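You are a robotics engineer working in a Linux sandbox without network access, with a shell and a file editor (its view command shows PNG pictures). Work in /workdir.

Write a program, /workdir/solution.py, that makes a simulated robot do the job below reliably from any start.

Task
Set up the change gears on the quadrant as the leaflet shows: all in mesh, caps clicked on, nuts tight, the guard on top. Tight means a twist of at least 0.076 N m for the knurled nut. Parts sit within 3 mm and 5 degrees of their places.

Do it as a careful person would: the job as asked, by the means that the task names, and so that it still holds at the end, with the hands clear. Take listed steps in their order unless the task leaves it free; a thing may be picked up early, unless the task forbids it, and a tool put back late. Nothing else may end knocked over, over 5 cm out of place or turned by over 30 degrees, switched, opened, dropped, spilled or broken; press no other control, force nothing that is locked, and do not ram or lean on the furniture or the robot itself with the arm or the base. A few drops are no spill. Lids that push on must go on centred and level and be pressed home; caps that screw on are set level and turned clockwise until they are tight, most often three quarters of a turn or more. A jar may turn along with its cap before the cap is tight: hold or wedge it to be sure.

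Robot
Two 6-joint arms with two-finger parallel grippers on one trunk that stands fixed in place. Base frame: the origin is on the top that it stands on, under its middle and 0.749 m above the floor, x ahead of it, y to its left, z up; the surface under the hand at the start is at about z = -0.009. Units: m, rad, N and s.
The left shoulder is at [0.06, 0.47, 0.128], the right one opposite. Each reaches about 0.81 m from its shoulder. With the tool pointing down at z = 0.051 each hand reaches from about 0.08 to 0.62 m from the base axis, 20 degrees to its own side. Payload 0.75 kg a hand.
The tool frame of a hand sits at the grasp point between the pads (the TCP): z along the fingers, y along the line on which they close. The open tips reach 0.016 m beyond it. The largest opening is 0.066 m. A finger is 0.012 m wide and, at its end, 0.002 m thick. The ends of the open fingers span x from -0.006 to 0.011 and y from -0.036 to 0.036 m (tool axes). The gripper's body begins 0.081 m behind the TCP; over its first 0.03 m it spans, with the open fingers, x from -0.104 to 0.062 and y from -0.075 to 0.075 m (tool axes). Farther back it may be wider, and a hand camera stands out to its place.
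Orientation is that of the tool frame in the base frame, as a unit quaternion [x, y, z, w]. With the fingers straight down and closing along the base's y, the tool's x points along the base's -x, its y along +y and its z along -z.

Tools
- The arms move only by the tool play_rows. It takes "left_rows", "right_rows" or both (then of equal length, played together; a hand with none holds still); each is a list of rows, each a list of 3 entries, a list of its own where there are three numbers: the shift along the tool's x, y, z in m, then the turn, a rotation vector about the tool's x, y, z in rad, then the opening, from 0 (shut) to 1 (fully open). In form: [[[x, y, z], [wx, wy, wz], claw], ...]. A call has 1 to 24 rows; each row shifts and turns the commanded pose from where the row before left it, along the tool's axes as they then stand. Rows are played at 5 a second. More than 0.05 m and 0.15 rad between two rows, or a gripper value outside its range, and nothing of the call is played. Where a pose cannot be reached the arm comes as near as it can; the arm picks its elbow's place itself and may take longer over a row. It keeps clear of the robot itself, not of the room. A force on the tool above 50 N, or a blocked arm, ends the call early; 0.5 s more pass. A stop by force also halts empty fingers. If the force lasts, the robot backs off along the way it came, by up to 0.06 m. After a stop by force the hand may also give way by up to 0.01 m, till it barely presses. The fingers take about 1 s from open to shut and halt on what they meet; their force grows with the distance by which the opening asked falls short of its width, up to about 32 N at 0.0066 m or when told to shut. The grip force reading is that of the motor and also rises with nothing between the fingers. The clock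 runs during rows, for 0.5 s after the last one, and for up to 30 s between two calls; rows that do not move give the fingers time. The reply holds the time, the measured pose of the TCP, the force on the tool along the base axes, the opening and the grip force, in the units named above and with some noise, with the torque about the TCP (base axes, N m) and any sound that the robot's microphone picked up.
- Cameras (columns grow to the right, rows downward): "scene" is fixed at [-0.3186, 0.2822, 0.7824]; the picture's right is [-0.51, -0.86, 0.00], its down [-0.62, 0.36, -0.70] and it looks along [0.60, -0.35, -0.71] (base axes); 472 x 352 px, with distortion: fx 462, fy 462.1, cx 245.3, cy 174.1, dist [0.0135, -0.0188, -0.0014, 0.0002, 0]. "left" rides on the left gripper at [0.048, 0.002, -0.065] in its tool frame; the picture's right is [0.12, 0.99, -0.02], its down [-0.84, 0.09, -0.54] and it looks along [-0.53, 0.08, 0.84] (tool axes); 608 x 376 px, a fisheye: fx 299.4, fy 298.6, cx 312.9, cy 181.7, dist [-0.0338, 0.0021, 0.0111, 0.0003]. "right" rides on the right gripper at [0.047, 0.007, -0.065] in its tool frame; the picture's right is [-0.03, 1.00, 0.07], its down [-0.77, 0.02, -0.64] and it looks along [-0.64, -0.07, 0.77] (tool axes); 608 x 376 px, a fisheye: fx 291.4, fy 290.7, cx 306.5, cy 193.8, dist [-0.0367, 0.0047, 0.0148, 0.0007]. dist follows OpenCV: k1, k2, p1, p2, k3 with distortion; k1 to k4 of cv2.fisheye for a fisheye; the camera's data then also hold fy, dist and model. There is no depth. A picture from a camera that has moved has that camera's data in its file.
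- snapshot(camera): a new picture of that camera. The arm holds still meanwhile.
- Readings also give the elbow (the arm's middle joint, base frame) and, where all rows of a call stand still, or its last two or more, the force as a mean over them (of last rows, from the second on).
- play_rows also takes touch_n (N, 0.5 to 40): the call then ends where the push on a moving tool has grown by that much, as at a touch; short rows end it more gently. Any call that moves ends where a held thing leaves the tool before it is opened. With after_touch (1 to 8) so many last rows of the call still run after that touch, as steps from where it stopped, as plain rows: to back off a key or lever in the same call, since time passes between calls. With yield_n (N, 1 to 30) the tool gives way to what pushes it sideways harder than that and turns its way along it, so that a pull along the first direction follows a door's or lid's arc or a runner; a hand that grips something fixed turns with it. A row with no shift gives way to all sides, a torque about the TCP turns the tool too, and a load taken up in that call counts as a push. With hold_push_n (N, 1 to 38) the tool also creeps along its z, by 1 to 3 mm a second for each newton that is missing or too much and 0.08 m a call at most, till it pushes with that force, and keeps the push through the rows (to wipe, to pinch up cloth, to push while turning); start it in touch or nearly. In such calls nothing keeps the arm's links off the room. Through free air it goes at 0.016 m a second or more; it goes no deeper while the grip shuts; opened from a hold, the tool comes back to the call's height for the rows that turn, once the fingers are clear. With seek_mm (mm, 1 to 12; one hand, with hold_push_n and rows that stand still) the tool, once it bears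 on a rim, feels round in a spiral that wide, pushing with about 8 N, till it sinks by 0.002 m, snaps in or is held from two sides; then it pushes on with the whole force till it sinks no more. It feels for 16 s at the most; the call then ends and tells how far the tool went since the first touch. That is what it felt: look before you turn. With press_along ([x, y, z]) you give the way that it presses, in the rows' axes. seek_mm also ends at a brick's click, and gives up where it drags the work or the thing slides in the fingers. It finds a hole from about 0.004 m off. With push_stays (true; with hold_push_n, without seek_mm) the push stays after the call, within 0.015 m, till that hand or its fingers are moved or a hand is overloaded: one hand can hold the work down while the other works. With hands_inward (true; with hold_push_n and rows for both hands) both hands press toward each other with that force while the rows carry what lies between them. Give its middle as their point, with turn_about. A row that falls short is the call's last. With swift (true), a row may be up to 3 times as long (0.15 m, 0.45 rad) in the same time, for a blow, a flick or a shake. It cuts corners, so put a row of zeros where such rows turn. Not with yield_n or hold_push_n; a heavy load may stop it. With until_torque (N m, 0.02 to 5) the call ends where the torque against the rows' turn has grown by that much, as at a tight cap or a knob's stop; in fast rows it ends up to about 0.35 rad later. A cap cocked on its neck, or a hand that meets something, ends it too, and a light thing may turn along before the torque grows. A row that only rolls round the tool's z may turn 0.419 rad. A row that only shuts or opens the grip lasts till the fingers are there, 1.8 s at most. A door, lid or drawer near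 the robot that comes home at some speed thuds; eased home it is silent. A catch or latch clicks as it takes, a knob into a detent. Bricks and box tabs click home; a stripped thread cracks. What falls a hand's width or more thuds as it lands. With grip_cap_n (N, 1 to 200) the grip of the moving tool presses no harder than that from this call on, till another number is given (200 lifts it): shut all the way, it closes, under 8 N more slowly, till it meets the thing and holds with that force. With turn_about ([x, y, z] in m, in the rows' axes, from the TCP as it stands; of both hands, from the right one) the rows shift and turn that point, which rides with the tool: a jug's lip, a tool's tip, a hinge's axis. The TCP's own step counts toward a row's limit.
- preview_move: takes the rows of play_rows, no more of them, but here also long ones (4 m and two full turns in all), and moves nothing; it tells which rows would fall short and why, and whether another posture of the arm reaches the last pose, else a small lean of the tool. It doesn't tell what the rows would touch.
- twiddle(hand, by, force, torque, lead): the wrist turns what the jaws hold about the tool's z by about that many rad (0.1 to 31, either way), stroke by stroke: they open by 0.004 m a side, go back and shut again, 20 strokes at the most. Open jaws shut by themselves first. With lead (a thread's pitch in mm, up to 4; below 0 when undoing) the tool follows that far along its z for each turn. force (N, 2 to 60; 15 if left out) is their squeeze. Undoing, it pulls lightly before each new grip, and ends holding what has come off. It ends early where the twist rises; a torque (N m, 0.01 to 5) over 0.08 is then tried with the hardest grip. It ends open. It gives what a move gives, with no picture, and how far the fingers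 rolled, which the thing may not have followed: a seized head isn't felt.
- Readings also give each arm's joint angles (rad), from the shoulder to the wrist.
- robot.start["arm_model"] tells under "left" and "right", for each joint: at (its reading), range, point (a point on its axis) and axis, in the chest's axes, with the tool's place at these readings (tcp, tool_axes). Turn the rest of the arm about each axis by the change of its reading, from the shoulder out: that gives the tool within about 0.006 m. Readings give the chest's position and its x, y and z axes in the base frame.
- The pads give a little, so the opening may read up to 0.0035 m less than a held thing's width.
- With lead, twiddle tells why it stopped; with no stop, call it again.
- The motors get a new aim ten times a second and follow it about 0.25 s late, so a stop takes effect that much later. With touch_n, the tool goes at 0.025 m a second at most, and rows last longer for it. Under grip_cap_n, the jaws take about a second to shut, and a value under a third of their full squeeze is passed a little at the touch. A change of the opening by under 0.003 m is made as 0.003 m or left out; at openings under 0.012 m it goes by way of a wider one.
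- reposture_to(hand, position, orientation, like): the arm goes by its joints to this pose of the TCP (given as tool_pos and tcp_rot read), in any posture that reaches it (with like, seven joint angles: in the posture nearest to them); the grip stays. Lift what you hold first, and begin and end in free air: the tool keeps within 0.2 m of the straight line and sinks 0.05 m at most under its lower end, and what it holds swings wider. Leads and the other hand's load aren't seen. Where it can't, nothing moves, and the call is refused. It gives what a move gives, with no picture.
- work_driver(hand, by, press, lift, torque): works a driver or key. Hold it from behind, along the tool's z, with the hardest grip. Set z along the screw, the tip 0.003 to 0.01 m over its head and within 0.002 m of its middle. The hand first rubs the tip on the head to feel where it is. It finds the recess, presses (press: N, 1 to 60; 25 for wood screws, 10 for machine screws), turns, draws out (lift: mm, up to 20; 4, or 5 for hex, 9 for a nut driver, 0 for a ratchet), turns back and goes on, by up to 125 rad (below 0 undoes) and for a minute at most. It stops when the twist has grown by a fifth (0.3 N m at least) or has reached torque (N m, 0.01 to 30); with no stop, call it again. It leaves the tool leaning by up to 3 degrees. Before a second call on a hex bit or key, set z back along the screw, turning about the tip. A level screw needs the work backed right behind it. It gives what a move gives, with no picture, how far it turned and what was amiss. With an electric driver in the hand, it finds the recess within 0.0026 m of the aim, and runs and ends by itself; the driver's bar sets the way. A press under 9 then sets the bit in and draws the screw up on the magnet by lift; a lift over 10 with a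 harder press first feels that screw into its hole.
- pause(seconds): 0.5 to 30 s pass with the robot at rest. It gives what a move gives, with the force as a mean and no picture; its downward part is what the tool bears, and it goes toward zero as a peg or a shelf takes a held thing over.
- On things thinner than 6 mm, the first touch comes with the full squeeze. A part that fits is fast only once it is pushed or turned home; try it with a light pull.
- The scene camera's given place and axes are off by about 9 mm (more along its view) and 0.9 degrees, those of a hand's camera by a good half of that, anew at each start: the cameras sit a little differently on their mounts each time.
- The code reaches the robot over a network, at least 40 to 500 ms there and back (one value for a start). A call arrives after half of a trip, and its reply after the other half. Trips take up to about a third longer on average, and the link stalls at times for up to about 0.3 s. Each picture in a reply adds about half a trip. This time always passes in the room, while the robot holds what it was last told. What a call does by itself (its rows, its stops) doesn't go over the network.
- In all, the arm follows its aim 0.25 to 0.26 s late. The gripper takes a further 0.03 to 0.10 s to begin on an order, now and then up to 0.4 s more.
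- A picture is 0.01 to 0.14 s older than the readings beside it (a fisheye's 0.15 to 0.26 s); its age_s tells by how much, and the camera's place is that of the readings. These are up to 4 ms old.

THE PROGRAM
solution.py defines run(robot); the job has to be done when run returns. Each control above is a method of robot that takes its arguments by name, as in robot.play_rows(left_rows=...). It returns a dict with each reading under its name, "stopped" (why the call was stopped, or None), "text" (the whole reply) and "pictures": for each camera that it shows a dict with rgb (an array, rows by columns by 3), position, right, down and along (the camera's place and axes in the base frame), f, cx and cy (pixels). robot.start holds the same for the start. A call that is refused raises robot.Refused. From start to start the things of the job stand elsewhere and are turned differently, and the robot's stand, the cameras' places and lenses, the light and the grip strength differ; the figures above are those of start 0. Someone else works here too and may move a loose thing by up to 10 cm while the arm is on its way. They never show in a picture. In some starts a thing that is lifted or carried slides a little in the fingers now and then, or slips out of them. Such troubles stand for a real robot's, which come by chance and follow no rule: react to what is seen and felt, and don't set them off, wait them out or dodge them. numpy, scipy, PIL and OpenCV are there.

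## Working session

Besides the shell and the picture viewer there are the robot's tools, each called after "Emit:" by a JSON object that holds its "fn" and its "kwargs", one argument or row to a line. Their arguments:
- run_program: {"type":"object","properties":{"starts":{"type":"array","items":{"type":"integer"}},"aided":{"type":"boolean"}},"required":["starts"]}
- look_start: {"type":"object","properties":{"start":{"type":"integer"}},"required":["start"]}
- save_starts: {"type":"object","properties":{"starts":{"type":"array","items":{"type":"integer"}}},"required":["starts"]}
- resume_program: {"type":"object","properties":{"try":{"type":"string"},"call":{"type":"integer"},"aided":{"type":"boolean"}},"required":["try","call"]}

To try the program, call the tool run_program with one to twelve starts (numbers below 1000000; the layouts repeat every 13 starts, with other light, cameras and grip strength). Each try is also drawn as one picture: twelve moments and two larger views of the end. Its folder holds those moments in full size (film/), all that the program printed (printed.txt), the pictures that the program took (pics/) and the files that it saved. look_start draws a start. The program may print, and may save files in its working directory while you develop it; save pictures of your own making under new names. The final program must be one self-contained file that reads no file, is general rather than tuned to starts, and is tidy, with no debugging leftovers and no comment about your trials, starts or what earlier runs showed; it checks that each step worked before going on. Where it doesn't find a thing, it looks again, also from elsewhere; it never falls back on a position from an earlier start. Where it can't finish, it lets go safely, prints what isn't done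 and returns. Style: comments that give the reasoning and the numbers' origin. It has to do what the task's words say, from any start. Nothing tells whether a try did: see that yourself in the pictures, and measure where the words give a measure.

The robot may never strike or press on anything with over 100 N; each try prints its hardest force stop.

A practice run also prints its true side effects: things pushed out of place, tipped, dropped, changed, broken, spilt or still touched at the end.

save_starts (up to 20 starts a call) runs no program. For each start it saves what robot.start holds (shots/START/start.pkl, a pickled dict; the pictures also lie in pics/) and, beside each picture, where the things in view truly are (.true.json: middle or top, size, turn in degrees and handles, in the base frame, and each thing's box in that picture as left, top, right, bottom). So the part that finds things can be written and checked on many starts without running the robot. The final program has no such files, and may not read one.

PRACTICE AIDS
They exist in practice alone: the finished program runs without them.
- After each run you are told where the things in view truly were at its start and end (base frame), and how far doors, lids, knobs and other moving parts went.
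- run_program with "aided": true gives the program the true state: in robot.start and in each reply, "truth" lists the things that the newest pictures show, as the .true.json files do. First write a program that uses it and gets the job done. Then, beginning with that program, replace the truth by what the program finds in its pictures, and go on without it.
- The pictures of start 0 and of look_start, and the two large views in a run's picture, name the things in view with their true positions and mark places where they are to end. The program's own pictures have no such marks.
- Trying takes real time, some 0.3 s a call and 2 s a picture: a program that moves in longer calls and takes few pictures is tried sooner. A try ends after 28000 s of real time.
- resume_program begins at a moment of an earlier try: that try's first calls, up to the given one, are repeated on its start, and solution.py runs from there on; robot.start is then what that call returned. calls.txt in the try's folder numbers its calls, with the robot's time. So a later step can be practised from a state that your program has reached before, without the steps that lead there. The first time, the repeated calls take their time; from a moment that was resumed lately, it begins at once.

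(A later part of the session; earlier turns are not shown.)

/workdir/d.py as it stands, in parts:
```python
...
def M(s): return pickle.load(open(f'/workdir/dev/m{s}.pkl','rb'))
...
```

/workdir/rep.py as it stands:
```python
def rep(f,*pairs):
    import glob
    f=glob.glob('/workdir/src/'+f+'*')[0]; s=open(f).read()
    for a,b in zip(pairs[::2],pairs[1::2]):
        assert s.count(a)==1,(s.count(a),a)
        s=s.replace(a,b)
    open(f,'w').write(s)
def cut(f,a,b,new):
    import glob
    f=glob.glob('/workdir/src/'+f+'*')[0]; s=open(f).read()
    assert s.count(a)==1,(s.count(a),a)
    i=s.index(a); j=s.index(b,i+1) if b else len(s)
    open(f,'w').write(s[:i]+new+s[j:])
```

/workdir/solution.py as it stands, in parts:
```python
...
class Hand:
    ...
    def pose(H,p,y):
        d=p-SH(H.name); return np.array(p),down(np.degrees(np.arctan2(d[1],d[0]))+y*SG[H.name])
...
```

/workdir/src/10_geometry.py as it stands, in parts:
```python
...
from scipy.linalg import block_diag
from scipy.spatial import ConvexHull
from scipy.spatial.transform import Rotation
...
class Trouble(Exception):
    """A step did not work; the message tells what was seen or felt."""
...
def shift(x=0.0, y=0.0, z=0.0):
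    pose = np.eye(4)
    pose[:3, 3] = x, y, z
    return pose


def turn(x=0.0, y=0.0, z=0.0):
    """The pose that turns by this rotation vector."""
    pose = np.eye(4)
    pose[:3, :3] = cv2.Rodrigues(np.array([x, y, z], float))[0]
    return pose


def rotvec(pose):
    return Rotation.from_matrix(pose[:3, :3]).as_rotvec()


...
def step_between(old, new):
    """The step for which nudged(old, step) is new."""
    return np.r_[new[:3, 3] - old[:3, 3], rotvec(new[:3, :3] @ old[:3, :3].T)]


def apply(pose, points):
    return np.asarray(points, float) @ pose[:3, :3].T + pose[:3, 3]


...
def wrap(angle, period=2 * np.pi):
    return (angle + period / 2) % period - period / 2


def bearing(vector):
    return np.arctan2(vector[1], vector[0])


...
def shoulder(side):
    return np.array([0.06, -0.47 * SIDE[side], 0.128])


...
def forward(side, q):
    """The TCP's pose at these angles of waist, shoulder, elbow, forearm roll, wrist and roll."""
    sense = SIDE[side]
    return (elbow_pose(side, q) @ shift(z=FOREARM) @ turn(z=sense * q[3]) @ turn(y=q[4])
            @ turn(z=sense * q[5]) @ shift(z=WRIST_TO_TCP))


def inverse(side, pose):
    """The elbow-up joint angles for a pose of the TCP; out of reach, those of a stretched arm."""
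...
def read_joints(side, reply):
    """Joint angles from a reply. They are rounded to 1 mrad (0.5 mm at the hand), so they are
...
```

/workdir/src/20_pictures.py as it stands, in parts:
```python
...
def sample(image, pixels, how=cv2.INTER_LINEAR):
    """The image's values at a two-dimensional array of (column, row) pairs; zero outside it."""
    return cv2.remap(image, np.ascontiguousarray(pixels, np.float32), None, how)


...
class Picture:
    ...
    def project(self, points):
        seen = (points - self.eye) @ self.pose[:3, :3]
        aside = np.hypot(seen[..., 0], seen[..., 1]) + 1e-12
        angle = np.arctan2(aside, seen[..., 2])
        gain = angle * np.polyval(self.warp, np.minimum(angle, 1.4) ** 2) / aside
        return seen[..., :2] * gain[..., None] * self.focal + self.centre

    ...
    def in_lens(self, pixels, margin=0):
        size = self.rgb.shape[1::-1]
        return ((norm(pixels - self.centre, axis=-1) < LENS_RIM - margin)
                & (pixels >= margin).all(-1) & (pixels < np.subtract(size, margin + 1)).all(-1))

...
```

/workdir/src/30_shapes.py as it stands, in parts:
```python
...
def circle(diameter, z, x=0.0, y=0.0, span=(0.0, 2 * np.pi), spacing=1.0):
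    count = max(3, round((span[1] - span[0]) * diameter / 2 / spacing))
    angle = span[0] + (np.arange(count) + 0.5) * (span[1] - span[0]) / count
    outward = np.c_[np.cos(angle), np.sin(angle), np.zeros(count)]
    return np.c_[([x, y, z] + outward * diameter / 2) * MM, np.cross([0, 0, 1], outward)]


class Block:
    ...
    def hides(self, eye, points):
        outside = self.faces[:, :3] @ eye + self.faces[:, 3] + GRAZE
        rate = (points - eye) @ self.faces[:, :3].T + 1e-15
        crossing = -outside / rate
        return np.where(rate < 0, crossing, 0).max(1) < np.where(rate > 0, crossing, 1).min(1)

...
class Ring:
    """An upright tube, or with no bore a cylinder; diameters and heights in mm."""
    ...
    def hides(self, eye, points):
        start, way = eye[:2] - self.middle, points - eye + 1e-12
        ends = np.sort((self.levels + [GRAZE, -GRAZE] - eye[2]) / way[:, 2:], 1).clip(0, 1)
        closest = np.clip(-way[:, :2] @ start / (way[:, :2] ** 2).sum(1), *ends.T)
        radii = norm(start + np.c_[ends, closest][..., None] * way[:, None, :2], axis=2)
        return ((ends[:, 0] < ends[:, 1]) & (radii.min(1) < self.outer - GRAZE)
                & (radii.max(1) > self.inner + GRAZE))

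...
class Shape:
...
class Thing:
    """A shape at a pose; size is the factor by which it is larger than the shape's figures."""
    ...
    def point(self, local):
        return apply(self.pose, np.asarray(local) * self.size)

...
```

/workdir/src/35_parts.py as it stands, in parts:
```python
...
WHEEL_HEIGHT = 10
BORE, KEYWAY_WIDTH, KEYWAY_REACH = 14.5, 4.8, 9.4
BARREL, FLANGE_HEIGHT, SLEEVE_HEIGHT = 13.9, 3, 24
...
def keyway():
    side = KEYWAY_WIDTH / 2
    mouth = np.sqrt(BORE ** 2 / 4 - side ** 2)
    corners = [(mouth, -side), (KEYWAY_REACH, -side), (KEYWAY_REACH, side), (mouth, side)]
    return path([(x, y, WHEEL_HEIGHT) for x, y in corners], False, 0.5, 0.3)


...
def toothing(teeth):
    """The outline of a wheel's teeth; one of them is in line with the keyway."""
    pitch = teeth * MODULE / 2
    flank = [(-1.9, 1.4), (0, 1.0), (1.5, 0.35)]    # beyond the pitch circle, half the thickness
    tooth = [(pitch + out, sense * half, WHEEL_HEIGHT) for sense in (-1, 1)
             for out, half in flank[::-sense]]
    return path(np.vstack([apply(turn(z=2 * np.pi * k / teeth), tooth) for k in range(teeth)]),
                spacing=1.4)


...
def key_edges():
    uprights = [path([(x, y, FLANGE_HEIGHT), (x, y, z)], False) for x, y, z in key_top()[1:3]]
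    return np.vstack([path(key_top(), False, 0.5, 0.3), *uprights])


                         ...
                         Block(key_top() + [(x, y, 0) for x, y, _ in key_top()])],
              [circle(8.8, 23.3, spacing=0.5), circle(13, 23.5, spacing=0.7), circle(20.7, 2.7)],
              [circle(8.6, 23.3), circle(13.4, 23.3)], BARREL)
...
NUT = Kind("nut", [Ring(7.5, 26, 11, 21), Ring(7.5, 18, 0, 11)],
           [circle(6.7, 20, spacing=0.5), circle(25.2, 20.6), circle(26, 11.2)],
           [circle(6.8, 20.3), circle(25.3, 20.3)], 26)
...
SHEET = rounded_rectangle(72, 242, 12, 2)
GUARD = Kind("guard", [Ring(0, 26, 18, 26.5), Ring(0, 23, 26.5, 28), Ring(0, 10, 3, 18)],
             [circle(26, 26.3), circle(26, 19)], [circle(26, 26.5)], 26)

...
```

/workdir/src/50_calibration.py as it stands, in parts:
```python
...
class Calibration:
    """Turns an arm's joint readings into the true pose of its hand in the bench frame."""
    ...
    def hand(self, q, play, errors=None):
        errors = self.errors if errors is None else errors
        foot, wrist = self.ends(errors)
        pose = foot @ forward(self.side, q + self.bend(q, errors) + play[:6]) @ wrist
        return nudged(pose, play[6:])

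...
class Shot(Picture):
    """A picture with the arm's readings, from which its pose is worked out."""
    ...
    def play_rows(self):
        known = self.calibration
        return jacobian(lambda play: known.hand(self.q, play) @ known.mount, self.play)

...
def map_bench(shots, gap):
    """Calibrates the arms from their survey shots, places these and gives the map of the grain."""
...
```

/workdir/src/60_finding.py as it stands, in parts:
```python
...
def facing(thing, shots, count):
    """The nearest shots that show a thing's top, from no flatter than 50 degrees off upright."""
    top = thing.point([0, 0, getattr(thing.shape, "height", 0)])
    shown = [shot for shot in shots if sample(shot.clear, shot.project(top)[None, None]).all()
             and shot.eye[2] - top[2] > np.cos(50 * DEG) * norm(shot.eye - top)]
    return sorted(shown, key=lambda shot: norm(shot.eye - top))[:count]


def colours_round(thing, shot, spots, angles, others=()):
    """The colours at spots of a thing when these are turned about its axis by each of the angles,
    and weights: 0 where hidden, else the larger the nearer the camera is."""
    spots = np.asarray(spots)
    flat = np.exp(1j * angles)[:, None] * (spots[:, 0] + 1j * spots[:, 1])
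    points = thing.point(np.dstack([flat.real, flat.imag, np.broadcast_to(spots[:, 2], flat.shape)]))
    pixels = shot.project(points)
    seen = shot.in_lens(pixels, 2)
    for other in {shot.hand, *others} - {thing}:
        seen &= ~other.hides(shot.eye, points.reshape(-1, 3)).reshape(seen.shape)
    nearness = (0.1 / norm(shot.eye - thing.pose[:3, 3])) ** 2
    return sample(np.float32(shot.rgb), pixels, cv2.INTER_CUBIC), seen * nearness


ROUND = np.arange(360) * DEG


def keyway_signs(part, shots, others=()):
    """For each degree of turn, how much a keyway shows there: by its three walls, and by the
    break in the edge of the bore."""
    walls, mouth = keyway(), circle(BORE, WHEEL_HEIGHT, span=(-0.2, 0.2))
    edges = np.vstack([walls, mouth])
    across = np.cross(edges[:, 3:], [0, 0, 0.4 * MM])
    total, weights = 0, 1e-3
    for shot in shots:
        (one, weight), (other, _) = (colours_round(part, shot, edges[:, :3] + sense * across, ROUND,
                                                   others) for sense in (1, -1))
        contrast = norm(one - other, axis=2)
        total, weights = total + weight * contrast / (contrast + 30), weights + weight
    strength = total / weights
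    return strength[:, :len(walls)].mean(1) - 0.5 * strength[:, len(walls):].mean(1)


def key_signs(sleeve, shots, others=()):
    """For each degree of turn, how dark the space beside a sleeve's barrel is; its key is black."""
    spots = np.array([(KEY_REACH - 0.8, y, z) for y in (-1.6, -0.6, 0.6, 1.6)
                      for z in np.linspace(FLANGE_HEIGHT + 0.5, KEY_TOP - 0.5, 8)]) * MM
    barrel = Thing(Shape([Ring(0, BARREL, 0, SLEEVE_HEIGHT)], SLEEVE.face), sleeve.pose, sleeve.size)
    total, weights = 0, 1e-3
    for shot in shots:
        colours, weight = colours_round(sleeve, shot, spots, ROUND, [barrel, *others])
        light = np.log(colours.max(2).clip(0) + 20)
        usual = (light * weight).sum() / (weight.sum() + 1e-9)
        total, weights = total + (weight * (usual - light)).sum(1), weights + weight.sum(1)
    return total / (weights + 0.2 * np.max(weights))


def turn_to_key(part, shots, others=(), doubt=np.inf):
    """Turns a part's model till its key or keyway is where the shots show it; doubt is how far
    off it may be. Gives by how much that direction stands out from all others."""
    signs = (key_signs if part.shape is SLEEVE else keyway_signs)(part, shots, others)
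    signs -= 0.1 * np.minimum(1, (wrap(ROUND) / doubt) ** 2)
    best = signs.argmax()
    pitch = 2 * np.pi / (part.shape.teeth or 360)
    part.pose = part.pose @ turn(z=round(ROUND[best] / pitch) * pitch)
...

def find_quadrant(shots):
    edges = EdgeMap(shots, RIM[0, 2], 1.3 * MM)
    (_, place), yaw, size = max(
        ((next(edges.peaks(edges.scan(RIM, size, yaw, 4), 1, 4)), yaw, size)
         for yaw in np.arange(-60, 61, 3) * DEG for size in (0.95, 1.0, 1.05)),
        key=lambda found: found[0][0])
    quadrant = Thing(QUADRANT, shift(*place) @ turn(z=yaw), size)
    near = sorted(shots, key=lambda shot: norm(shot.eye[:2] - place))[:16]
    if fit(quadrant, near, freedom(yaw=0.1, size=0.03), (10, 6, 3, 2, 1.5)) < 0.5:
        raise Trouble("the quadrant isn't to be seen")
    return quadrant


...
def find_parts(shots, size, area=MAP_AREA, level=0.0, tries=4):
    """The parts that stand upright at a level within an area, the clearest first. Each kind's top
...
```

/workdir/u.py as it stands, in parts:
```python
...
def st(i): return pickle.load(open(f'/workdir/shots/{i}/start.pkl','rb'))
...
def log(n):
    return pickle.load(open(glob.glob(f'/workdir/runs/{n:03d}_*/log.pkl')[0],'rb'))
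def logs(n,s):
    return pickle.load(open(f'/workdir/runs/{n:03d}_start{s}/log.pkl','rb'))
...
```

```bash
cd /workdir && python - <<'E'
from rep import *
rep('35','14.5, 4.8, 9.4','14.4, 5.2, 9.45','flank = [(-1.9, 1.4), (0, 1.0), (1.5, 0.35)]','flank = [(-1.9, 1.35), (0, 0.95), (1.5, 0.3)]','circle(8.8, 23.3, spacing=0.5), circle(13, 23.5, spacing=0.7), circle(20.7, 2.7)','circle(8.5, 23.4, spacing=0.5), circle(13.1, 23.6, spacing=0.7), circle(20.7, 2.9)',
'circle(25.2, 20.6)','circle(25, 20.7)','circle(26, 26.3), circle(26, 19)','circle(26, 26.2), circle(26, 17)','Ring(0, 26, 18, 26.5)','Ring(0, 26, 17, 26.2)','Ring(0, 23, 26.5, 28), Ring(0, 10, 3, 18)','Ring(0, 23, 26.2, 28), Ring(0, 10, 3, 17)')
cut('60','def colours_round','def find_quadrant','''ROUND = np.arange(360) * DEG


def spun(thing, spots):
    """Where spots of a thing come to lie for each degree that it turns about its axis."""
    flat = np.exp(1j * ROUND)[:, None] * (spots[:, 0] + 1j * spots[:, 1])
    return thing.point(np.dstack([flat.real, flat.imag, np.broadcast_to(spots[:, 2], flat.shape)]))


def contrast_round(thing, shots, edges, inside, others, measure):
    """For each degree that a thing turns, the mean measure of the contrast (a logarithm for each
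    colour) across some edges of it, from their side that faces the points inside to the other."""
    points, ahead, inside = (spun(thing, spots) for spots in
                             (edges[:, :3], edges[:, :3] + 1e-5 * edges[:, 3:], inside))
    total, weights = np.zeros(360), np.full(360, 1e-3)
    for shot in shots:
        pixels = shot.project(points)
        across = (shot.project(ahead) - pixels)[..., ::-1] * [-1, 1]
        across *= np.sign(((pixels - shot.project(inside)) * across).sum(2, keepdims=True))
        across *= 1.2 / (norm(across, axis=2, keepdims=True) + 1e-12)
        light = np.log(np.float32(shot.rgb) + 20)
        contrast = sample(light, pixels + across) - sample(light, pixels - across)
        weight = shot.in_lens(pixels, 2) * (0.1 / norm(shot.eye - thing.pose[:3, 3])) ** 2
        for other in {shot.hand, *others} - {thing}:
            weight *= ~other.hides(shot.eye, points.reshape(-1, 3)).reshape(weight.shape)
        total += (weight * measure(contrast)).sum(1)
        weights += weight.sum(1)
    return total / (weights + 0.2 * weights.max())


def keyway_signs(part, shots, others):
    """A keyway shows by its three walls and by the break in the edge of the bore."""
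    def strength(edges):
        return contrast_round(part, shots, edges, edges[:, :3] * [0, 0, 1], others,
                              lambda contrast: np.tanh(norm(contrast, axis=2) / 0.5))

    signs = strength(keyway()) - 0.5 * strength(circle(BORE, WHEEL_HEIGHT, span=(-0.2, 0.2)))
    if part.shape is BLACK:
        # Black on black hardly shows, but the wheel's white number lies a quarter turn on.
        signs += strength(np.vstack([circle(diameter, WHEEL_HEIGHT, span=(-112 * DEG, -68 * DEG))
                                     for diameter in range(19, 31)]))
    return signs


def key_signs(sleeve, shots, others):
    """A sleeve's key is black: darker than what is round it, above all in red."""
    edges = key_edges()
    core = edges[:, :3] * [0, 0, 1] + [(KEY_REACH - 1.2) * MM, 0, 0]
    barrel = Thing(Shape([Ring(0, BARREL + 0.3, 0, SLEEVE_HEIGHT)], [edges]), sleeve.pose, sleeve.size)
    return contrast_round(sleeve, shots, edges, core, [barrel, *others],
                          lambda contrast: np.tanh(contrast[..., 0] / 0.3))


def turn_to_key(part, shots, others=(), doubt=np.inf):
    """Turns a part's model till its key or keyway is where the shots show it; doubt is how far
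    off it may be. Gives by how much that direction stands out from all others."""
    signs = (key_signs if part.shape is SLEEVE else keyway_signs)(part, shots, others)
    signs -= 0.1 * np.minimum(1, (wrap(ROUND) / doubt) ** 2)
    signs = gaussian_filter1d(signs, 2, mode="wrap")
    best = signs.argmax()
    pitch = 2 * np.pi / (part.shape.teeth or 360)
    part.pose = part.pose @ turn(z=round(ROUND[best] / pitch) * pitch)
    return signs[best] - np.roll(signs, -best)[30:-30].max()


''')
rep('10','from scipy.spatial import ConvexHull','from scipy.ndimage import gaussian_filter1d\nfrom scipy.spatial import ConvexHull')
E
python - <<'E'
from u import *
s=st(0)
for j in s['arm_model']['right']['joints'] if 'joints' in s['arm_model']['right'] else s['arm_model']['right'].items(): print(j)
print([j['range'] for j in s['arm_model']['left']['joints']])
L=logs(7,5)
print([ (e['p'].round(3),e['r']['text'][:300]) for e in L if e['kind']=='preview' and 'short' in e['r']['text']][:3])
print([e['r'] for e in L if e['kind']=='preview'][0]); print([e['r'] for e in L if e['kind']=='go'][0]['text'])
E
ls runs/007_start0/pics | head -8; head -5 runs/007_start0/calls.txt | cut -c1-200
```

```text
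('at', [0.85905, -0.02286, 0.0, 1.37165, 0.00087, 1.80816, 0.85539])
('range', [[-3.05433, 3.05433], [-1.81514, 1.22173], [0.0, 0.0], [0.03491, 3.10669], [-3.05433, 3.05433], [-1.8326, 2.19911], [-3.05433, 3.05433]])
('point', [[0.06, -0.47, -0.048], [0.06, -0.47, 0.0], [0.06, -0.47, 0.0], [0.0944, -0.4301, 0.3013], [0.2218, -0.2824, 0.3454], [0.2855, -0.2085, 0.3674], [0.2844, -0.2097, 0.2627]])
('axis', [[0.0, 0.0, 1.0], [-0.7572, 0.6532, 0.0], [0.0, 0.0, 0.0], [-0.7572, 0.6532, 0.0], [0.6371, 0.7386, 0.2203], [-0.7573, 0.653, 0.0008], [-0.0106, -0.011, -0.9999]])
('slides', [False, False, False, False, False, False, False])
('tcp', [0.2835, -0.2107, 0.1677])
('tool_axes', [[-0.9999, -0.003, 0.0098], [-0.0032, 0.9999, -0.011], [-0.0098, -0.011, -0.9999]])
000_left.json
000_left.png
000_right.json
000_right.png
000_scene.json
000_scene.png
006_scene.json
006_scene.png
1 0.1 s preview_move
2 3.7 s play_rows
3 3.8 s preview_move
4 9.0 s play_rows
5 9.1 s snapshotTraceback (most recent call last):
  File "<stdin>", line 4, in <module>
KeyError: 'joints'
```

```bash
cd /workdir && python - <<'E'
from u import *
L=logs(7,5)
print([ (e['p'].round(3),e['r']['text'][:400]) for s in (1,5,9) for e in logs(7,s) if e['kind']=='preview' and 'short' in e['r']['text']][:5])
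print([e['r'] for e in L if e['kind']=='preview'][0]); print([e['r'] for e in L if e['kind']=='go'][0]['text'])
E
ls runs/007_start0/pics | sed -n 9,14p;  sed -n 6,12p runs/007_start0/calls.txt | cut -c1-200
```

```text
[(array([ 0.086, -0.033,  0.04 ]), "right hand would fall short: row 1 (row 1: the arm would meet the robot's body; short by 0.004 m and 0.0 rad; no clear posture reaches the last pose from here; it does with the tool turned by [-0.157, 0.209, 0.0] rad about the base axes)"), (array([0.186, 0.469, 0.039]), "left hand would fall short: row 1 (row 1: the arm would meet the robot's body; short by 0.062 m and 0.0 rad; no clear posture reaches the last pose from here)"), (array([0.186, 0.469, 0.039]), "left hand would fall short: row 1 (row 1: the arm would meet the robot's body; short by 0.062 m and 0.0 rad; no clear posture reaches the last pose from here)"), (array([0.186, 0.469, 0.039]), "left hand would fall short: row 1 (row 1: the arm would meet the robot's body; short by 0.064 m and 0.0 rad; no clear posture reaches the last pose from here)"), (array([0.186, 0.469, 0.039]), "left hand would fall short: row 1 (row 1: the arm would meet the robot's body; short by 0.018 m and 0.0 rad; no clear posture reaches the last pose from here; it does with the tool turned by [-0.192, 0.175, 0.0] rad about the base axes)")]
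{'stopped': None, 'text': 'every row is in reach', 'every row is in reach': '', 'truth': [{'name': 'black change wheel', 'centre': [0.459, 0.114, -0.001], 'size': [0.039, 0.039, 0.01], 'yaw': 62.0, 'tilt': 0, 'foot_top_z': [-0.006, 0.004]}, {'name': 'red change wheel', 'centre': [0.186, 0.469, -0.001], 'size': [0.048, 0.048, 0.01], 'yaw': 14.0, 'tilt': 0, 'foot_top_z': [-0.006, 0.004]}, {'name': 'gold change wheel', 'centre': [0.341, 0.231, -0.001], 'size': [0.03, 0.03, 0.01], 'yaw': 95.0, 'tilt': 0, 'foot_top_z': [-0.006, 0.004]}, {'name': 'green change wheel', 'centre': [0.343, 0.315, -0.001], 'size': [0.06, 0.06, 0.01], 'yaw': 174.0, 'tilt': 0, 'foot_top_z': [-0.006, 0.004]}, {'name': 'silver change wheel', 'centre': [0.358, 0.134, -0.001], 'size': [0.033, 0.033, 0.01], 'yaw': 174.0, 'tilt': 0, 'foot_top_z': [-0.006, 0.004]}, {'name': 'blue change wheel', 'centre': [0.356, 0.415, -0.001], 'size': [0.057, 0.057, 0.01], 'yaw': -63.0, 'tilt': 0, 'foot_top_z': [-0.006, 0.004]}, {'name': 'keyed sleeve', 'centre': [0.385, 0.054, 0.006], 'size': [0.021, 0.021, 0.024], 'yaw': -4.0, 'tilt': 0, 'foot_top_z': [-0.006, 0.018]}, {'name': 'keyed sleeve', 'centre': [0.384, -0.095, 0.006], 'size': [0.021, 0.021, 0.024], 'yaw': -165.0, 'tilt': 0, 'foot_top_z': [-0.006, 0.018]}, {'name': 'keyed sleeve', 'centre': [0.345, -0.019, 0.006], 'size': [0.021, 0.021, 0.024], 'yaw': -16.0, 'tilt': 0, 'foot_top_z': [-0.006, 0.018]}, {'name': 'keyed sleeve', 'centre': [0.216, -0.205, 0.006], 'size': [0.021, 0.021, 0.024], 'yaw': -76.0, 'tilt': 0, 'foot_top_z': [-0.006, 0.018]}, {'name': 'spacing collar', 'centre': [0.13, -0.058, -0.001], 'size': [0.024, 0.024, 0.01], 'yaw': 17.0, 'tilt': 0, 'foot_top_z': [-0.006, 0.004]}, {'name': 'spacing collar', 'centre': [0.312, -0.134, -0.001], 'size': [0.024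, 0.024, 0.01], 'yaw': -9.0, 'tilt': 0, 'foot_top_z': [-0.006, 0.004]}, {'name': 'gear guard', 'centre': [0.15, 0.155, 0.008], 'size': [0.242, 0.072, 0.028], 'yaw': -75.0, 'tilt': 0, 'foot_top_z': [-0.006, 0.022]}, {'name': 'knurled nut', 'centre': [0.193, -0.003, 0.004], 'size': [0.026, 0.026, 0.021], 'yaw': 40.0, 'tilt': 0, 'foot_top_z': [-0.006, 0.015]}, {'name': 'retaining cap', 'centre': [0.381, -0.204, -0.001], 'size': [0.019, 0.019, 0.011], 'yaw': 121.0, 'tilt': 0, 'foot_top_z': [-0.006, 0.005]}, {'name': 'knurled nut', 'centre': [0.183, -0.309, 0.004], 'size': [0.026, 0.026, 0.021], 'yaw': -31.0, 'tilt': 0, 'foot_top_z': [-0.006, 0.015]}]}
time_s: 5.1
left_tool_pos: [0.3258, 0.1349, 0.2356]
left_tcp_rot: [0.003, 1.0, 0.007, -0.006]
left_wrist_force: [-2.7, 4.1, -3.0]
left_torque: [-0.2, -0.16, -0.01]
left_finger_gap: 0.066
left_grasp_force: 0.1
left_joint angles: [0.901, 0.255, 0.0, 1.21, 0.0, 1.696, 0.894]
left_elbow: [0.1429, 0.366, 0.4029]
right_tool_pos: [0.3526, -0.5435, 0.1745]
right_tcp_rot: [0.125, 0.992, 0.01, -0.01]
right_wrist_force: [8.2, -2.4, 2.7]
right_torque: [0.03, 0.27, 0.02]
right_finger_gap: 0.066
right_grasp_force: 0.1
right_joint angles: [-0.257, -0.155, 0.0, 1.927, 0.017, 1.395, -0.01]
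right_elbow: [0.072, -0.4729, 0.4339]
right joints allow a turn about the tool's z of: [2.967, -2.967]
chest position: [0.0, -0.0002, 0.1278]
chest axes: [[1.0, 0.0, 0.0], [0.0, 1.0, 0.0], [0.0, 0.0, 1.0]]
009_right.json
009_right.png
012_right.json
012_right.png
016_right.json
016_right.png
6 9.2 s preview_move
7 10.8 s play_rows
8 10.9 s snapshot
9 11.0 s preview_move
10 13.6 s play_rows
11 13.7 s snapshot
12 13.8 s preview_move
```

```bash
cd /workdir && cat > /tmp/a.py <<'E'
exec(open('/workdir/d.py').read())
np.set_printoptions(precision=1)
for s in (0,1,5,9):
  L=logs(7,s)
  for n in SIDE:
    E=[e for e in L if e['kind']=='go' and e['hand']==n]; c=np.array([e['c'] for e in E]); q=np.array([e['q'] for e in E]); d=np.diff(c,axis=0); e=(q-c)[1:]*1000; c=c[1:]
    outer=.3*np.sin(c[:,1]+c[:,2]); whole=outer+.306*np.sin(c[:,1]+CRANK); o=[]
    for j in range(6):
        m=abs(d[:,j])>0.04; sg=np.sign(d[:,j]); lev=whole-.35 if j==1 else outer-.28
        if j==3: o.append('%s'%np.percentile(e[:,j],[5,50,95])); continue
        A=np.c_[np.ones(len(c)),sg,lev,sg*lev] if j==1 else np.c_[np.ones(len(c)),sg]
        x=np.linalg.lstsq(A[m],e[m,j],rcond=None)[0]; o.append('%s %.1f'%(x,1.5*np.median(abs(A[m]@x-e[m,j]))))
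    print(s,n[0],*o,sep=' | ')
E
python /tmp/a.py
```

```text
0 | l | [-3.  -0.2] 6.0 | [ -0.7  -9.9  33.4 -32.9] 2.7 | [ 6.2 -7.2] 5.4 | [-10.9   0.   20.7] | [-3.6 -2.6] 3.6 | [-2. -4.] 5.9
0 | r | [-1.3 -1.3] 3.7 | [  6.5 -10.2  46.9 -14.7] 3.1 | [-2.6 -5.1] 6.0 | [-8.9  3.2 16.5] | [ 3.2 -2.4] 5.5 | [-1.7 -4.6] 3.9
1 | l | [-3.   0.5] 4.6 | [  0.7 -10.1  28.3 -14.7] 4.4 | [ 4.2 -5.3] 6.7 | [-13.6   0.4  19. ] | [-3.8 -2.3] 6.5 | [-0.5 -5.7] 6.7
1 | r | [-2.1 -2.1] 3.1 | [  6.  -10.   42.9 -16.1] 3.4 | [ 1.6 -5.9] 4.2 | [-15.3  -1.1   9.8] | [-1.1 -3. ] 5.1 | [-1.4 -2.5] 4.7
5 | l | [-3.3 -1.8] 4.8 | [  1.  -10.2  31.9 -12.7] 4.1 | [ 2.7 -8.2] 6.9 | [-7.9  3.1 18.9] | [-1.4 -2.5] 6.7 | [-6.5 -4.5] 7.2
5 | r | [-4.1  0.5] 4.9 | [  2.8  -9.5  30.4 -29.8] 4.0 | [ 2.9 -7.8] 4.1 | [-9.1  2.9 17.3] | [-2.5 -5. ] 4.4 | [-3.5 -4.7] 6.6
9 | l | [ 0.8 -1.8] 2.9 | [  8.4 -11.2  44.5 -21. ] 4.4 | [ 3.9 -6.9] 6.2 | [-18.6 -15.7   2.9] | [-1.8 -3.2] 3.2 | [ 2.7 -4.3] 5.3
9 | r | [-5.3 -2.6] 4.5 | [  7.2 -10.4  44.5 -25.8] 4.7 | [-0.7 -6.2] 7.0 | [-12.   -5.8   9.1] | [ 2.1 -3.3] 5.9 | [-2.9 -3.2] 3.8
```

```bash
cd /workdir && python - <<'E'
s=open('/tmp/a.py').read()
s=s.replace("c=np.array([e['c'] for e in E]);","A0=forward(n,read_joints(n,L[0]['r'])); X=shift(*A0[:3,3])@DOWN@inv(A0); c=np.array([inverse(n,X@forward(n,e['c'])) for e in E]);")
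exec(s)
for i in range(0,40,3):
    s=st(i); print(i,[ (s[n+'_tool_pos'],s[n+'_tcp_rot']) for n in SIDE])
E
```

```text
0 | l | [-2.7 -2.2] 4.6 | [  0.3 -10.3  49.6 -20.8] 7.5 | [-5.9 -5.9] 9.1 | [-3.3  0.1  4.2] | [21.9 -3.2] 4.7 | [-9.8 -2.5] 4.6
0 | r | [ 0.1 -2.1] 2.3 | [  7.2 -10.7  55.  -11.1] 4.0 | [-4.8 -5.6] 5.4 | [-2.5  1.3  3.6] | [17.2 -3.3] 5.1 | [-4.4 -3.1] 3.4
1 | l | [-2.8 -1.3] 3.7 | [ -0.2 -10.9  57.3   1.8] 8.3 | [-7.7 -4.6] 6.2 | [-4.7 -0.9  4.9] | [22.7 -3.9] 4.3 | [-7.6 -4.3] 4.7
1 | r | [-1.5 -2.7] 3.8 | [  6.7 -10.5  54.1 -15. ] 3.6 | [ 1.1 -6.5] 4.5 | [-4.  -0.6  4.9] | [11.2 -3.9] 4.8 | [-3.1 -2.3] 4.2
5 | l | [-2.  -3.4] 4.7 | [  3.9 -10.6  44.4  -4. ] 7.1 | [-7.6 -8.4] 7.3 | [-1.7  1.1  5.4] | [20.8 -3.9] 5.0 | [-10.8  -2.9] 5.0
5 | r | [-2.7 -0.9] 3.0 | [  2.4 -10.5  47.2 -22.2] 6.0 | [-3.2 -8.1] 6.3 | [-3.2  0.4  3.8] | [17.6 -6.4] 5.0 | [-5.8 -3.8] 3.5
9 | l | [ 0.3 -1.6] 2.7 | [  4.4 -11.5  57.4 -13.7] 5.2 | [-0.6 -7.4] 5.7 | [-3.6 -1.2  1.2] | [13.8 -4.1] 6.2 | [-2.9 -3.4] 4.7
9 | r | [-4.3 -3.2] 4.9 | [  6.9 -11.1  69.5 -22.4] 6.0 | [-0.8 -7. ] 5.4 | [-3.9 -0.7  1.8] | [14.  -4.1] 5.1 | [-5.9 -2.5] 5.9
0 [([0.3467, 0.062, 0.2322], [0.003, 1.0, 0.007, -0.005]), ([0.2836, -0.2108, 0.296], [-0.002, 1.0, -0.005, -0.005])]
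3 [([0.277, 0.0782, 0.2683], [0.003, 1.0, 0.009, -0.004]), ([0.3244, -0.1384, 0.2326], [-0.002, 1.0, -0.007, -0.005])]
6 [([0.3606, 0.2103, 0.2335], [0.002, 1.0, 0.005, -0.006]), ([0.3206, -0.1452, 0.2329], [-0.003, 1.0, -0.007, -0.004])]
9 [([0.3961, 0.4706, 0.2798], [0.001, 1.0, -0.001, -0.007]), ([0.2951, -0.2965, 0.2844], [-0.001, 1.0, -0.005, -0.005])]
12 [([0.396, 0.4695, 0.2362], [0.0, 1.0, 0.001, -0.007]), ([0.3053, -0.3625, 0.2429], [0.0, 1.0, -0.002, -0.007])]
15 [([0.3951, 0.4709, 0.2032], [0.0, 1.0, -0.001, -0.007]), ([0.2612, -0.3276, 0.3439], [0.001, 1.0, -0.004, -0.004])]
18 [([0.3485, 0.2306, 0.2362], [0.002, 1.0, 0.005, -0.006]), ([0.3278, -0.1295, 0.2358], [-0.003, 1.0, -0.005, -0.005])]
21 [([0.3242, 0.14, 0.2795], [0.003, 1.0, 0.007, -0.004]), ([0.3323, -0.1171, 0.2353], [-0.002, 1.0, -0.005, -0.004])]
24 [([0.3361, 0.1059, 0.2664], [0.003, 1.0, 0.007, -0.005]), ([0.326, -0.1348, 0.2371], [-0.002, 1.0, -0.006, -0.005])]
27 [([0.3961, 0.4709, 0.2332], [0.0, 1.0, -0.001, -0.006]), ([0.3592, -0.3286, 0.2375], [-0.001, 1.0, -0.003, -0.006])]
30 [([0.332, 0.1163, 0.2369], [0.003, 1.0, 0.006, -0.005]), ([0.3122, -0.1635, 0.2863], [-0.003, 1.0, -0.004, -0.005])]
33 [([0.314, 0.1609, 0.2354], [0.002, 1.0, 0.006, -0.005]), ([0.3086, -0.1702, 0.236], [-0.003, 1.0, -0.005, -0.004])]
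36 [([0.3476, 0.0608, 0.2332], [0.003, 1.0, 0.008, -0.005]), ([0.3291, -0.2581, 0.2814], [-0.001, 1.0, -0.005, -0.004])]
39 [([0.2863, 0.0299, 0.2322], [0.003, 1.0, 0.008, -0.004]), ([0.3464, -0.2785, 0.2342], [-0.001, 1.0, -0.005, -0.005])]
```

```bash
cd /workdir && cat > /tmp/a.py <<'E'
exec(open('/workdir/d.py').read())
from scipy.optimize import least_squares
np.set_printoptions(precision=1)
D=[]
for s in (0,1,5,9):
  L=logs(7,s)
  for n in SIDE:
    E=[e for e in L if e['kind']=='go' and e['hand']==n]; D.append((n,read_joints(n,L[0]['r']),[forward(n,e['c']) for e in E],np.array([e['q'] for e in E])))
def res(x):
    R=[]
    for n,q0,C,q in D:
        p=q0[1]+q0[2]+q0[4]-np.pi; a=q0-np.array([0,x[0]*(p+x[1]/1000),(1-x[0])*(p+x[1]/1000),0,-x[1]/1000,0])
        X=shift(*forward(n,a)[:3,3])@DOWN@inv(forward(n,q0)); c=np.array([inverse(n,X@P) for P in C]); d=np.diff(c,axis=0); e=(q-c)[1:]*1000; c=c[1:]
        outer=.3*np.sin(c[:,1]+c[:,2]); whole=outer+.306*np.sin(c[:,1]+CRANK); sg=np.sign(d)
        m=-sg*x[2:8]; m[:,1]+=x[8]+x[9]*whole-sg[:,1]*x[10]*whole; m[:,2]+=x[11]; m[:,4]+=x[12]
        R.append(np.where((abs(d)>.04)&(c[:,2:3]>.7),e-m,0))
    return np.vstack(R)
r=least_squares(lambda x:np.r_[res(x).ravel(),x*1e-3],np.r_[.7,np.zeros(12)],loss='soft_l1',f_scale=3); print(r.x[0],r.x); R=res(r.x); print([R[R[:,j]!=0,j].std().round(1) for j in (0,1,2,4,5)])
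E
python /tmp/a.py
```

```text
0.8717339606778802 [ 0.9 -4.4  2.6  2.   7.2 -0.   3.7  2.5 -5.  41.3 22.9  5.5  3.4]
[np.float64(4.3), np.float64(5.3), np.float64(6.6), np.float64(4.9), np.float64(5.6)]
```

```bash
cd /workdir && cat > /tmp/a.py <<'E'
exec(open('/workdir/d.py').read())
X,Y=np.mgrid[-.08:.57:.015,-.66:.03:.015]; P=np.dstack([X,Y,0*X+.01])
roi=~((X<.185)&(Y<-.345))&(np.hypot(X,Y)>.07)&(np.hypot(X-.06,Y+.47)<.68)
sh=[]
for s in (0,9):
    cal,S,G=M(s); sh.append([x for x in S if x.calibration.side=='right'][0])
def cov(x,y,z,a):
    o=[]
    for t in sh:
        t.pose=shift(x,y,z)@turn(z=a*DEG)@DOWN@t.calibration.mount; d=norm(P-t.eye,axis=2)
        o.append((sample(cv2.erode(t.clear,np.ones((25,25)),borderValue=0),t.project(P),0)*((t.eye[2]-.01)/d>np.cos(48*DEG))*(.25/d))[roi])
    return np.array(o)
C=[]
for x in np.arange(0,.47,.04):
  for y in np.arange(-.6,0.01,.04):
    r=np.hypot(x-.06,y+.47); h=np.arctan2(y+.47,x-.06)/DEG
    if r<.19 or r>.53 or np.hypot(x,y)<.155 or (x>.401 and y>-.33): continue
    for a in range(-180,300,30):
        b=np.array([x,y])+.06*np.array([np.cos(a*DEG),np.sin(a*DEG)])
        if abs(a-h)<=125 and norm(b)>.15 and norm(b-[.06,-.47])>.2: C.append((round(x,2),round(y,2),.16,a))
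A=np.array([cov(*c) for c in C]); print(len(C))
f=lambda t:(-np.exp(-t/1.3)).sum((-1,-2)); sel=[]
for i in range(20): sel.append(f(A[sel].sum(0)+A).argmax())
for _ in range(4):
    for i in range(20): sel[i]=f(A[sel].sum(0)-A[sel[i]]+A).argmax()
print(np.percentile((A[sel]>0).sum(0),[0,1,5,25,50]))
V=[C[i] for i in sel]
d=lambda a,b:max(np.hypot(a[0]-b[0],a[1]-b[1])/.035,abs(a[3]-b[3])/7.5)
pk=(.35,-.55,.16,-15); import random; best=None
for _ in range(300):
    random.shuffle(V); T=[pk]+V+[pk]; imp=True
    while imp:
        imp=False
        for i in range(1,len(T)-2):
            for j in range(i+1,len(T)-1):
                if d(T[i-1],T[j])+d(T[i],T[j+1])<d(T[i-1],T[i])+d(T[j],T[j+1])-1e-9: T[i:j+1]=T[i:j+1][::-1]; imp=True
    l=sum(map(d,T,T[1:]))
    if not best or l<best[0]: best=l,T
print(best[0],[(round(t[0]*100),round(t[1]*100),t[3]) for t in best[1][1:-1]])
E
python /tmp/a.py
```

```text
900
[0. 1. 2. 3. 3.]
117.74495163408697 [(44, -40, 30), (44, -48, 60), (36, -60, 90), (36, -48, 90), (36, -36, 90), (36, -32, 120), (8, -16, 180), (0, -20, 210), (28, -12, 150), (12, -28, 90), (16, -12, 90), (40, -12, 60), (40, -8, 60), (40, -8, 30), (40, -16, 30), (16, -16, 30), (4, -16, -30), (36, -52, -120), (32, -56, -120), (36, -52, -60)]
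```

```bash
cd /workdir && cat > src/70_arm.py <<'E'


# ------------------------------------------------------------------------------------------------
# Moving an arm
# ------------------------------------------------------------------------------------------------

FULL_GAP = 0.066
FAST, GENTLE, SLOW = 0.03, 0.015, 0.004     # m a row; a row lasts 0.2 s
TURN_LEVER = 0.24                           # a turn counts as a shift at this radius
# The joints' ranges, less room for the motors to lead them; an elbow that is straighter than this
# follows its aim poorly.
JOINT_LOW = np.array([-2.9, -1.7, 0.5, -0.8, 0.35, -2.85])
JOINT_HIGH = np.array([2.9, 1.17, 3.0, 0.8, 2.15, 2.85])


def lag(q, sense):
    """By how much the joints come to rest off their aims after running in this sense (1 or -1
    each): they sag and they stick, the shoulder the more the farther out the hand is."""
    lever = UPPER_ARM * np.sin(q[1] + CRANK) + FOREARM * np.sin(q[1] + q[2])
    sag = np.array([0, 41 * lever - 5, 5.5, 0, 3.4, 0])
    friction = np.array([2.6, 23 * lever + 2, 7, 3, 3.7, 3])
    return (sag - sense * friction) / 1000


class Arm:
    """One arm. q are its joints' readings and aim is what its motors were last told."""

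    def __init__(self, robot, side):
        self.robot, self.side = robot, side
        self.calibration = Calibration(side, robot.start)
        self.play = np.zeros(len(PLAY_SPREAD))
        self.heard = ""
        self.note(robot.start)
        # At the start the hand is told to point straight down and has sagged at the shoulder.
        sagged = np.clip(self.q[[1, 2, 4]].sum() - np.pi, 0, 0.03)
        self.aim = inverse(side, shift(*forward(side, self.q - sagged * np.array(
            [0, 0.65, 0.1, 0, 0.25, 0]))[:3, 3]) @ DOWN)
        self.sense, self.bias = np.zeros(6), np.zeros(6)
        self.opening = FULL_GAP

    def note(self, reply):
        self.q = read_joints(self.side, reply)
        self.gap = reply[self.side + "_finger_gap"]
        self.reply = reply

    @property
    def pose(self):
        return self.calibration.hand(self.q, self.play)

    def joints(self, pose):
        return self.calibration.joints(pose, self.play)

    def reaches(self, pose):
        q = self.joints(pose)
        return bool(np.all((JOINT_LOW < q) & (q < JOINT_HIGH)))

    def rows(self, aims, start):
        poses = [forward(self.side, q) for q in (start, *aims)]
        steps = [inv(old) @ new for old, new in zip(poses, poses[1:])]
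        return {self.side + "_rows": [[step[:3, 3].tolist(), rotvec(step).tolist(),
                                       float(np.clip(self.opening / FULL_GAP, 0, 1))]
                                      for step in steps]}

    def run(self, aims, **options):
        """Tells the motors these aims, one a row. False if the robot cut that short."""
        for first in range(0, len(aims), 24):
            some = aims[first:first + 24]
            self.note(self.robot.play_rows(**self.rows(some, self.aim), **options))
            if self.reply["stopped"] or "out of reach" in self.reply["text"]:
                self.aim = self.q   # the robot goes on from where it stands
                return False
            self.aim = some[-1]
        return True

    def way(self, start, end, shares):
        """Joint angles at these shares of a way that swings round the shoulder, and along which
        the hand's height and its distance from the shoulder change evenly."""
        ends = [forward(self.side, q)[:3, 3] - shoulder(self.side) for q in (start, end)]
        first, last = np.array([(bearing(place), norm(place[:2]), place[2]) for place in ends])
        aims = []
        for share in shares:
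            pose = forward(self.side, start + share * (end - start))
            angle, out, up = first + share * (last - first)
            pose[:3, 3] = shoulder(self.side) + [out * np.cos(angle), out * np.sin(angle), up]
            aims.append(inverse(self.side, pose))
        return aims

    def length(self, start, end):
        poses = [forward(self.side, q) for q in self.way(start, end, np.linspace(0, 1, 7))]
        steps = np.array([step_between(old, new) for old, new in zip(poses, poses[1:])])
        return 6 * (norm(steps.reshape(-1, 2, 3), axis=2) * [1, TURN_LEVER]).max()

    def glide(self, aim, stride, **options):
        """Leads the aim there, speeding up and slowing down over two rows, and lets the arm come
        to rest. Jerks would shift the play in its joints."""
        ramp = [0.25, 0.65] if stride > SLOW else []
        speeds = ramp + [1] * max(1, int(self.length(self.aim, aim) / stride + 1 - 2 * sum(ramp)))
        speeds += ramp[::-1] + [0]
        return self.run(self.way(self.aim, aim, np.cumsum(speeds) / sum(speeds)), **options)

    def move(self, pose, stride=FAST, free=True):
        """Moves the hand to a pose of the bench frame. In free air, what the joints end up short
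        of it is remembered and made up for in the next move."""
        goal = self.joints(pose)
        self.sense = np.clip(self.sense + (goal - self.q) / 0.004, -1, 1)
        done = self.glide(goal - lag(goal, self.sense) + self.bias, stride)
        if free and not done:
            raise Trouble(f"the {self.side} arm was held up: {self.reply['stopped'] or 'out of reach'}")
        if free:
            self.bias = np.clip(self.bias + 0.7 * (goal - self.q), -0.04, 0.04)
        return done

    def has_room(self, poses):
        """Whether the robot would let the hand pass through these poses, clear of its own body."""
        stations = [self.aim] + [self.joints(pose) for pose in poses]
        aims = [aim for start, end in zip(stations, stations[1:]) for aim in self.way(
            start, end, np.linspace(0, 1, int(self.length(start, end) / 0.15) + 2)[1:])]
        return "short" not in self.robot.preview_move(**self.rows(aims, self.aim))["text"]

    def set_fingers(self, opening, **options):
        self.opening = opening
        self.run([self.aim] * 3, **options)

    def shoot(self):
        data = self.robot.snapshot(camera=self.side)["pictures"][self.side]
        return Shot(data, self.calibration, self.q, self.gap, self.play)
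E
cat > src/80_workshop.py <<'E'


# ------------------------------------------------------------------------------------------------
# What stands where, and how the hands get about among it
# ------------------------------------------------------------------------------------------------

# Where the right hand looks from (x and y in cm) and which way (degrees); the left mirrors it.
# Together they see nearly all of the bench within reach from two sides or more.
SURVEY = [(44, -40, 30), (44, -48, 60), (36, -60, 90), (36, -48, 90), (36, -36, 90), (36, -32, 120),
          (28, -12, 150), (8, -16, 180), (0, -20, 210), (12, -28, 90), (16, -12, 90), (40, -12, 60),
          (30, -4, 90), (38, -8, 30), (40, -18, 10), (27, -6, -10), (16, -16, 30), (4, -16, -30),
          (22, -33, -50), (36, -50, -120), (32, -56, -120), (36, -52, -60)]
SURVEY_HEIGHTS = 0.185, 0.15


def upright_hand(x, y, z, yaw):
    return shift(x, y, z) @ turn(z=yaw) @ DOWN


def rest_pose(side):
    return upright_hand(0.35, -0.53 * SIDE[side], 0.18, -0.2 * SIDE[side])


def hand_balls(arm, gap):
    """Balls that fill the hand, as rows of their middle in the tool frame and their radius."""
    finger = [(0.5, 1, 14.5, 1.5), (8.5, 1, 14.5, 1.5), (0, 2, 10, 3), (8, 2, 10, 3), (2, 4, 2, 8),
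              (0, 8, -14, 14), (0, 14, -42, 26)]
    balls = [(x, sense * (gap / 2 / MM + out), z, radius)
             for x, out, z, radius in finger for sense in (1, -1)]
    balls += [(x, y, -101, 20) for x in (-88, -45, 0, 45) for y in (-58, -20, 20, 58)]
    return np.vstack([np.array(balls) * MM, [*arm.calibration.mount[:3, 3], 24 * MM]])


def gaps_between(pose, balls, columns):
    """The sideways and the upward gap from each column (x, y, radius, top) to each ball."""
    middles = apply(pose, balls[:, :3])
    return (norm(middles[:, None, :2] - columns[:, :2], axis=2) - columns[:, 2] - balls[:, 3:],
            middles[:, 2:] - columns[:, 3] - balls[:, 3:])


def columns_of(thing):
    """Upright columns that enclose a thing, as rows of x, y, radius and top."""
    rings = [(*ring.middle, ring.levels[1], ring.outer) for ring in thing.shape.solids
             if isinstance(ring, Ring)]
    if thing.shape is QUADRANT:
        rings += [np.array([x, y, PLATE_TOP + 5 * (abs(x) > 30 and abs(y) > 110), 14]) * MM
                  for x in np.linspace(-38, 38, 5) for y in np.linspace(-114, 114, 17)]
    elif thing.shape is GUARD:
        rings += [np.array([x, y, 3, 13]) * MM for x in (-24, 0, 24) for y in np.linspace(-109, 109, 15)]
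    elif thing.shape.teeth:
        rings = [(0, 0, thing.shape.height, thing.shape.radius)]
    rings = np.array(rings)
    tops = thing.point(rings[:, :3])
    return np.c_[tops[:, :2], rings[:, 3] * thing.size, tops[:, 2]]


class Workshop:
    """The two arms and what is known of the bench."""

    def __init__(self, robot):
        self.arms = [Arm(robot, side) for side in SIDE]
        self.grain = self.quadrant = self.clutter = None
        self.loose, self.fitted = [], []
        self.shots = []

    @property
    def size(self):
        return self.quadrant.size

    def tour(self):
        """Takes the survey's pictures, well above everything on the bench."""
        for arm in self.arms:
            arm.set_fingers(FULL_GAP)
            arm.move(rest_pose(arm.side))
        shots = []
        for arm in self.arms:
            for (x, y, yaw), z in zip(SURVEY, itertools.cycle(SURVEY_HEIGHTS)):
                pose = upright_hand(x / 100, y / 100 * SIDE[arm.side], z, yaw * DEG * SIDE[arm.side])
                if arm.has_room([pose]):
                    arm.move(pose)
                    shots.append(arm.shoot())
            arm.move(rest_pose(arm.side))
        return shots

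    def survey(self):
        self.shots = self.tour()
        self.grain = map_bench(self.shots, FULL_GAP)
        self.quadrant = find_quadrant(self.shots)
        self.loose = find_parts(self.shots, self.size)
E
cat > dev/harness.py <<'E'


# ======================= development harness (not part of the final program) =======================
import pickle, time, os, sys, glob, traceback
np.set_printoptions(suppress=True,linewidth=200,precision=2)
class Proxy:
    def __init__(s,robot,n0=0): s.r=robot; s.n=n0; s.start=robot.start; s.Refused=robot.Refused; s.log=[]; s.t=robot.start['time_s']; s.truth=robot.start.get('truth')
    def __getattr__(s,name):
        f=getattr(s.r,name)
        def call(**kw):
            s.n+=1
            r=f(**kw); s.t=r.get('time_s',s.t); s.truth=r.get('truth')
            extra=[l for l in r['text'].split('\n') if not l.startswith(('left_','right_','chest','time','left joints','right joints','stops so far','every row','picture'))]
            if extra and name!='snapshot': say(' !',name,' / '.join(extra)[:90 if name=='preview_move' else 400])
            s.log.append((s.n,name,kw,{k:v for k,v in r.items() if k not in('pictures','text')}))
            return r
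        return call
def say(*a):
    with open('trace.txt','a') as f: print(PX.n,*[round(x,2) if isinstance(x,(float,np.floating)) else x for x in a],file=f)
def _names(): return {id(v):k for k,v in globals().items() if isinstance(v,Shape) or (isinstance(v,type) and v.__module__==Shape.__module__)}
def dump(obj,f,light=False):
    N=_names()
    class P(pickle.Pickler):
        def persistent_id(s,o): return 'PX' if o is PX else N.get(id(o))
        def reducer_override(s,o):
            if isinstance(o,Picture): return object.__new__,(type(o),),{k:v for k,v in o.__dict__.items() if k not in (('edges','rgb','clear') if light else ('edges',))}
            return NotImplemented
    with open(f,'wb') as h: P(h).dump(obj)
def load(f):
    class U(pickle.Unpickler):
        def persistent_load(s,k): return globals().get(k)
    return U(open(f,'rb')).load()
def checkpoint(w,tag=''): dump(w,'ck%d.pkl'%PX.n); say('CHECKPOINT',tag,'t=%.0f'%PX.t)
REC=[]
def record(shot,tag,*things):
    REC.append((PX.n,shot.n,tag,shot,[Thing(t.shape,t.pose.copy(),t.size) for t in things]))
_shoot=Arm.shoot
def _sh(self):
    x=_shoot(self); x.n=PX.n; x.truth=PX.truth; return x
Arm.shoot=_sh
def run(robot):
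    global PX
    PX=Proxy(robot,RESUME[1] if RESUME else 0); t=time.time()
    try:
        w=load(glob.glob('/workdir/runs/%s*/ck%d.pkl'%RESUME)[0]) if RESUME else None
        main(PX,w)
    except Exception: say(traceback.format_exc()); print(traceback.format_exc()[-900:])
    finally:
        pickle.dump(PX.log,open('log.pkl','wb')); dump(REC,'rec.pkl',True); print('calls',PX.n,'real %.0f cpu %.0f'%(time.time()-t,time.process_time()))
E
cat > mk <<'E'
#!/bin/bash
# usage: mk experiment.py [run call]
cd /workdir; (cat src/[0-9]*.py dev/harness.py; if [ -n "$2" ]; then echo "RESUME=('$2',$3)"; else echo RESUME=None; fi; cat $1) > solution.py; python -m py_compile solution.py
E
chmod +x mk; echo "exec(open('/workdir/dev/harness.py').read()); PX=None" >> d.py
sed -i 's/than 50 degrees/than 56 degrees/; s/np.cos(50 \* DEG)/np.cos(56 * DEG)/' src/60_finding.py
cat > /tmp/e.py <<'E'
def main(robot,w):
    w=Workshop(robot); w.survey()
    for p in w.loose: p.rivals=None
    say(w.quadrant.pose[:2,3],w.size,[(p.shape.name[:5],round(float(p.clarity),2)) for p in w.loose[:20]])
    checkpoint(w)
E
./mk /tmp/e.py
```

```text
(no output)
```

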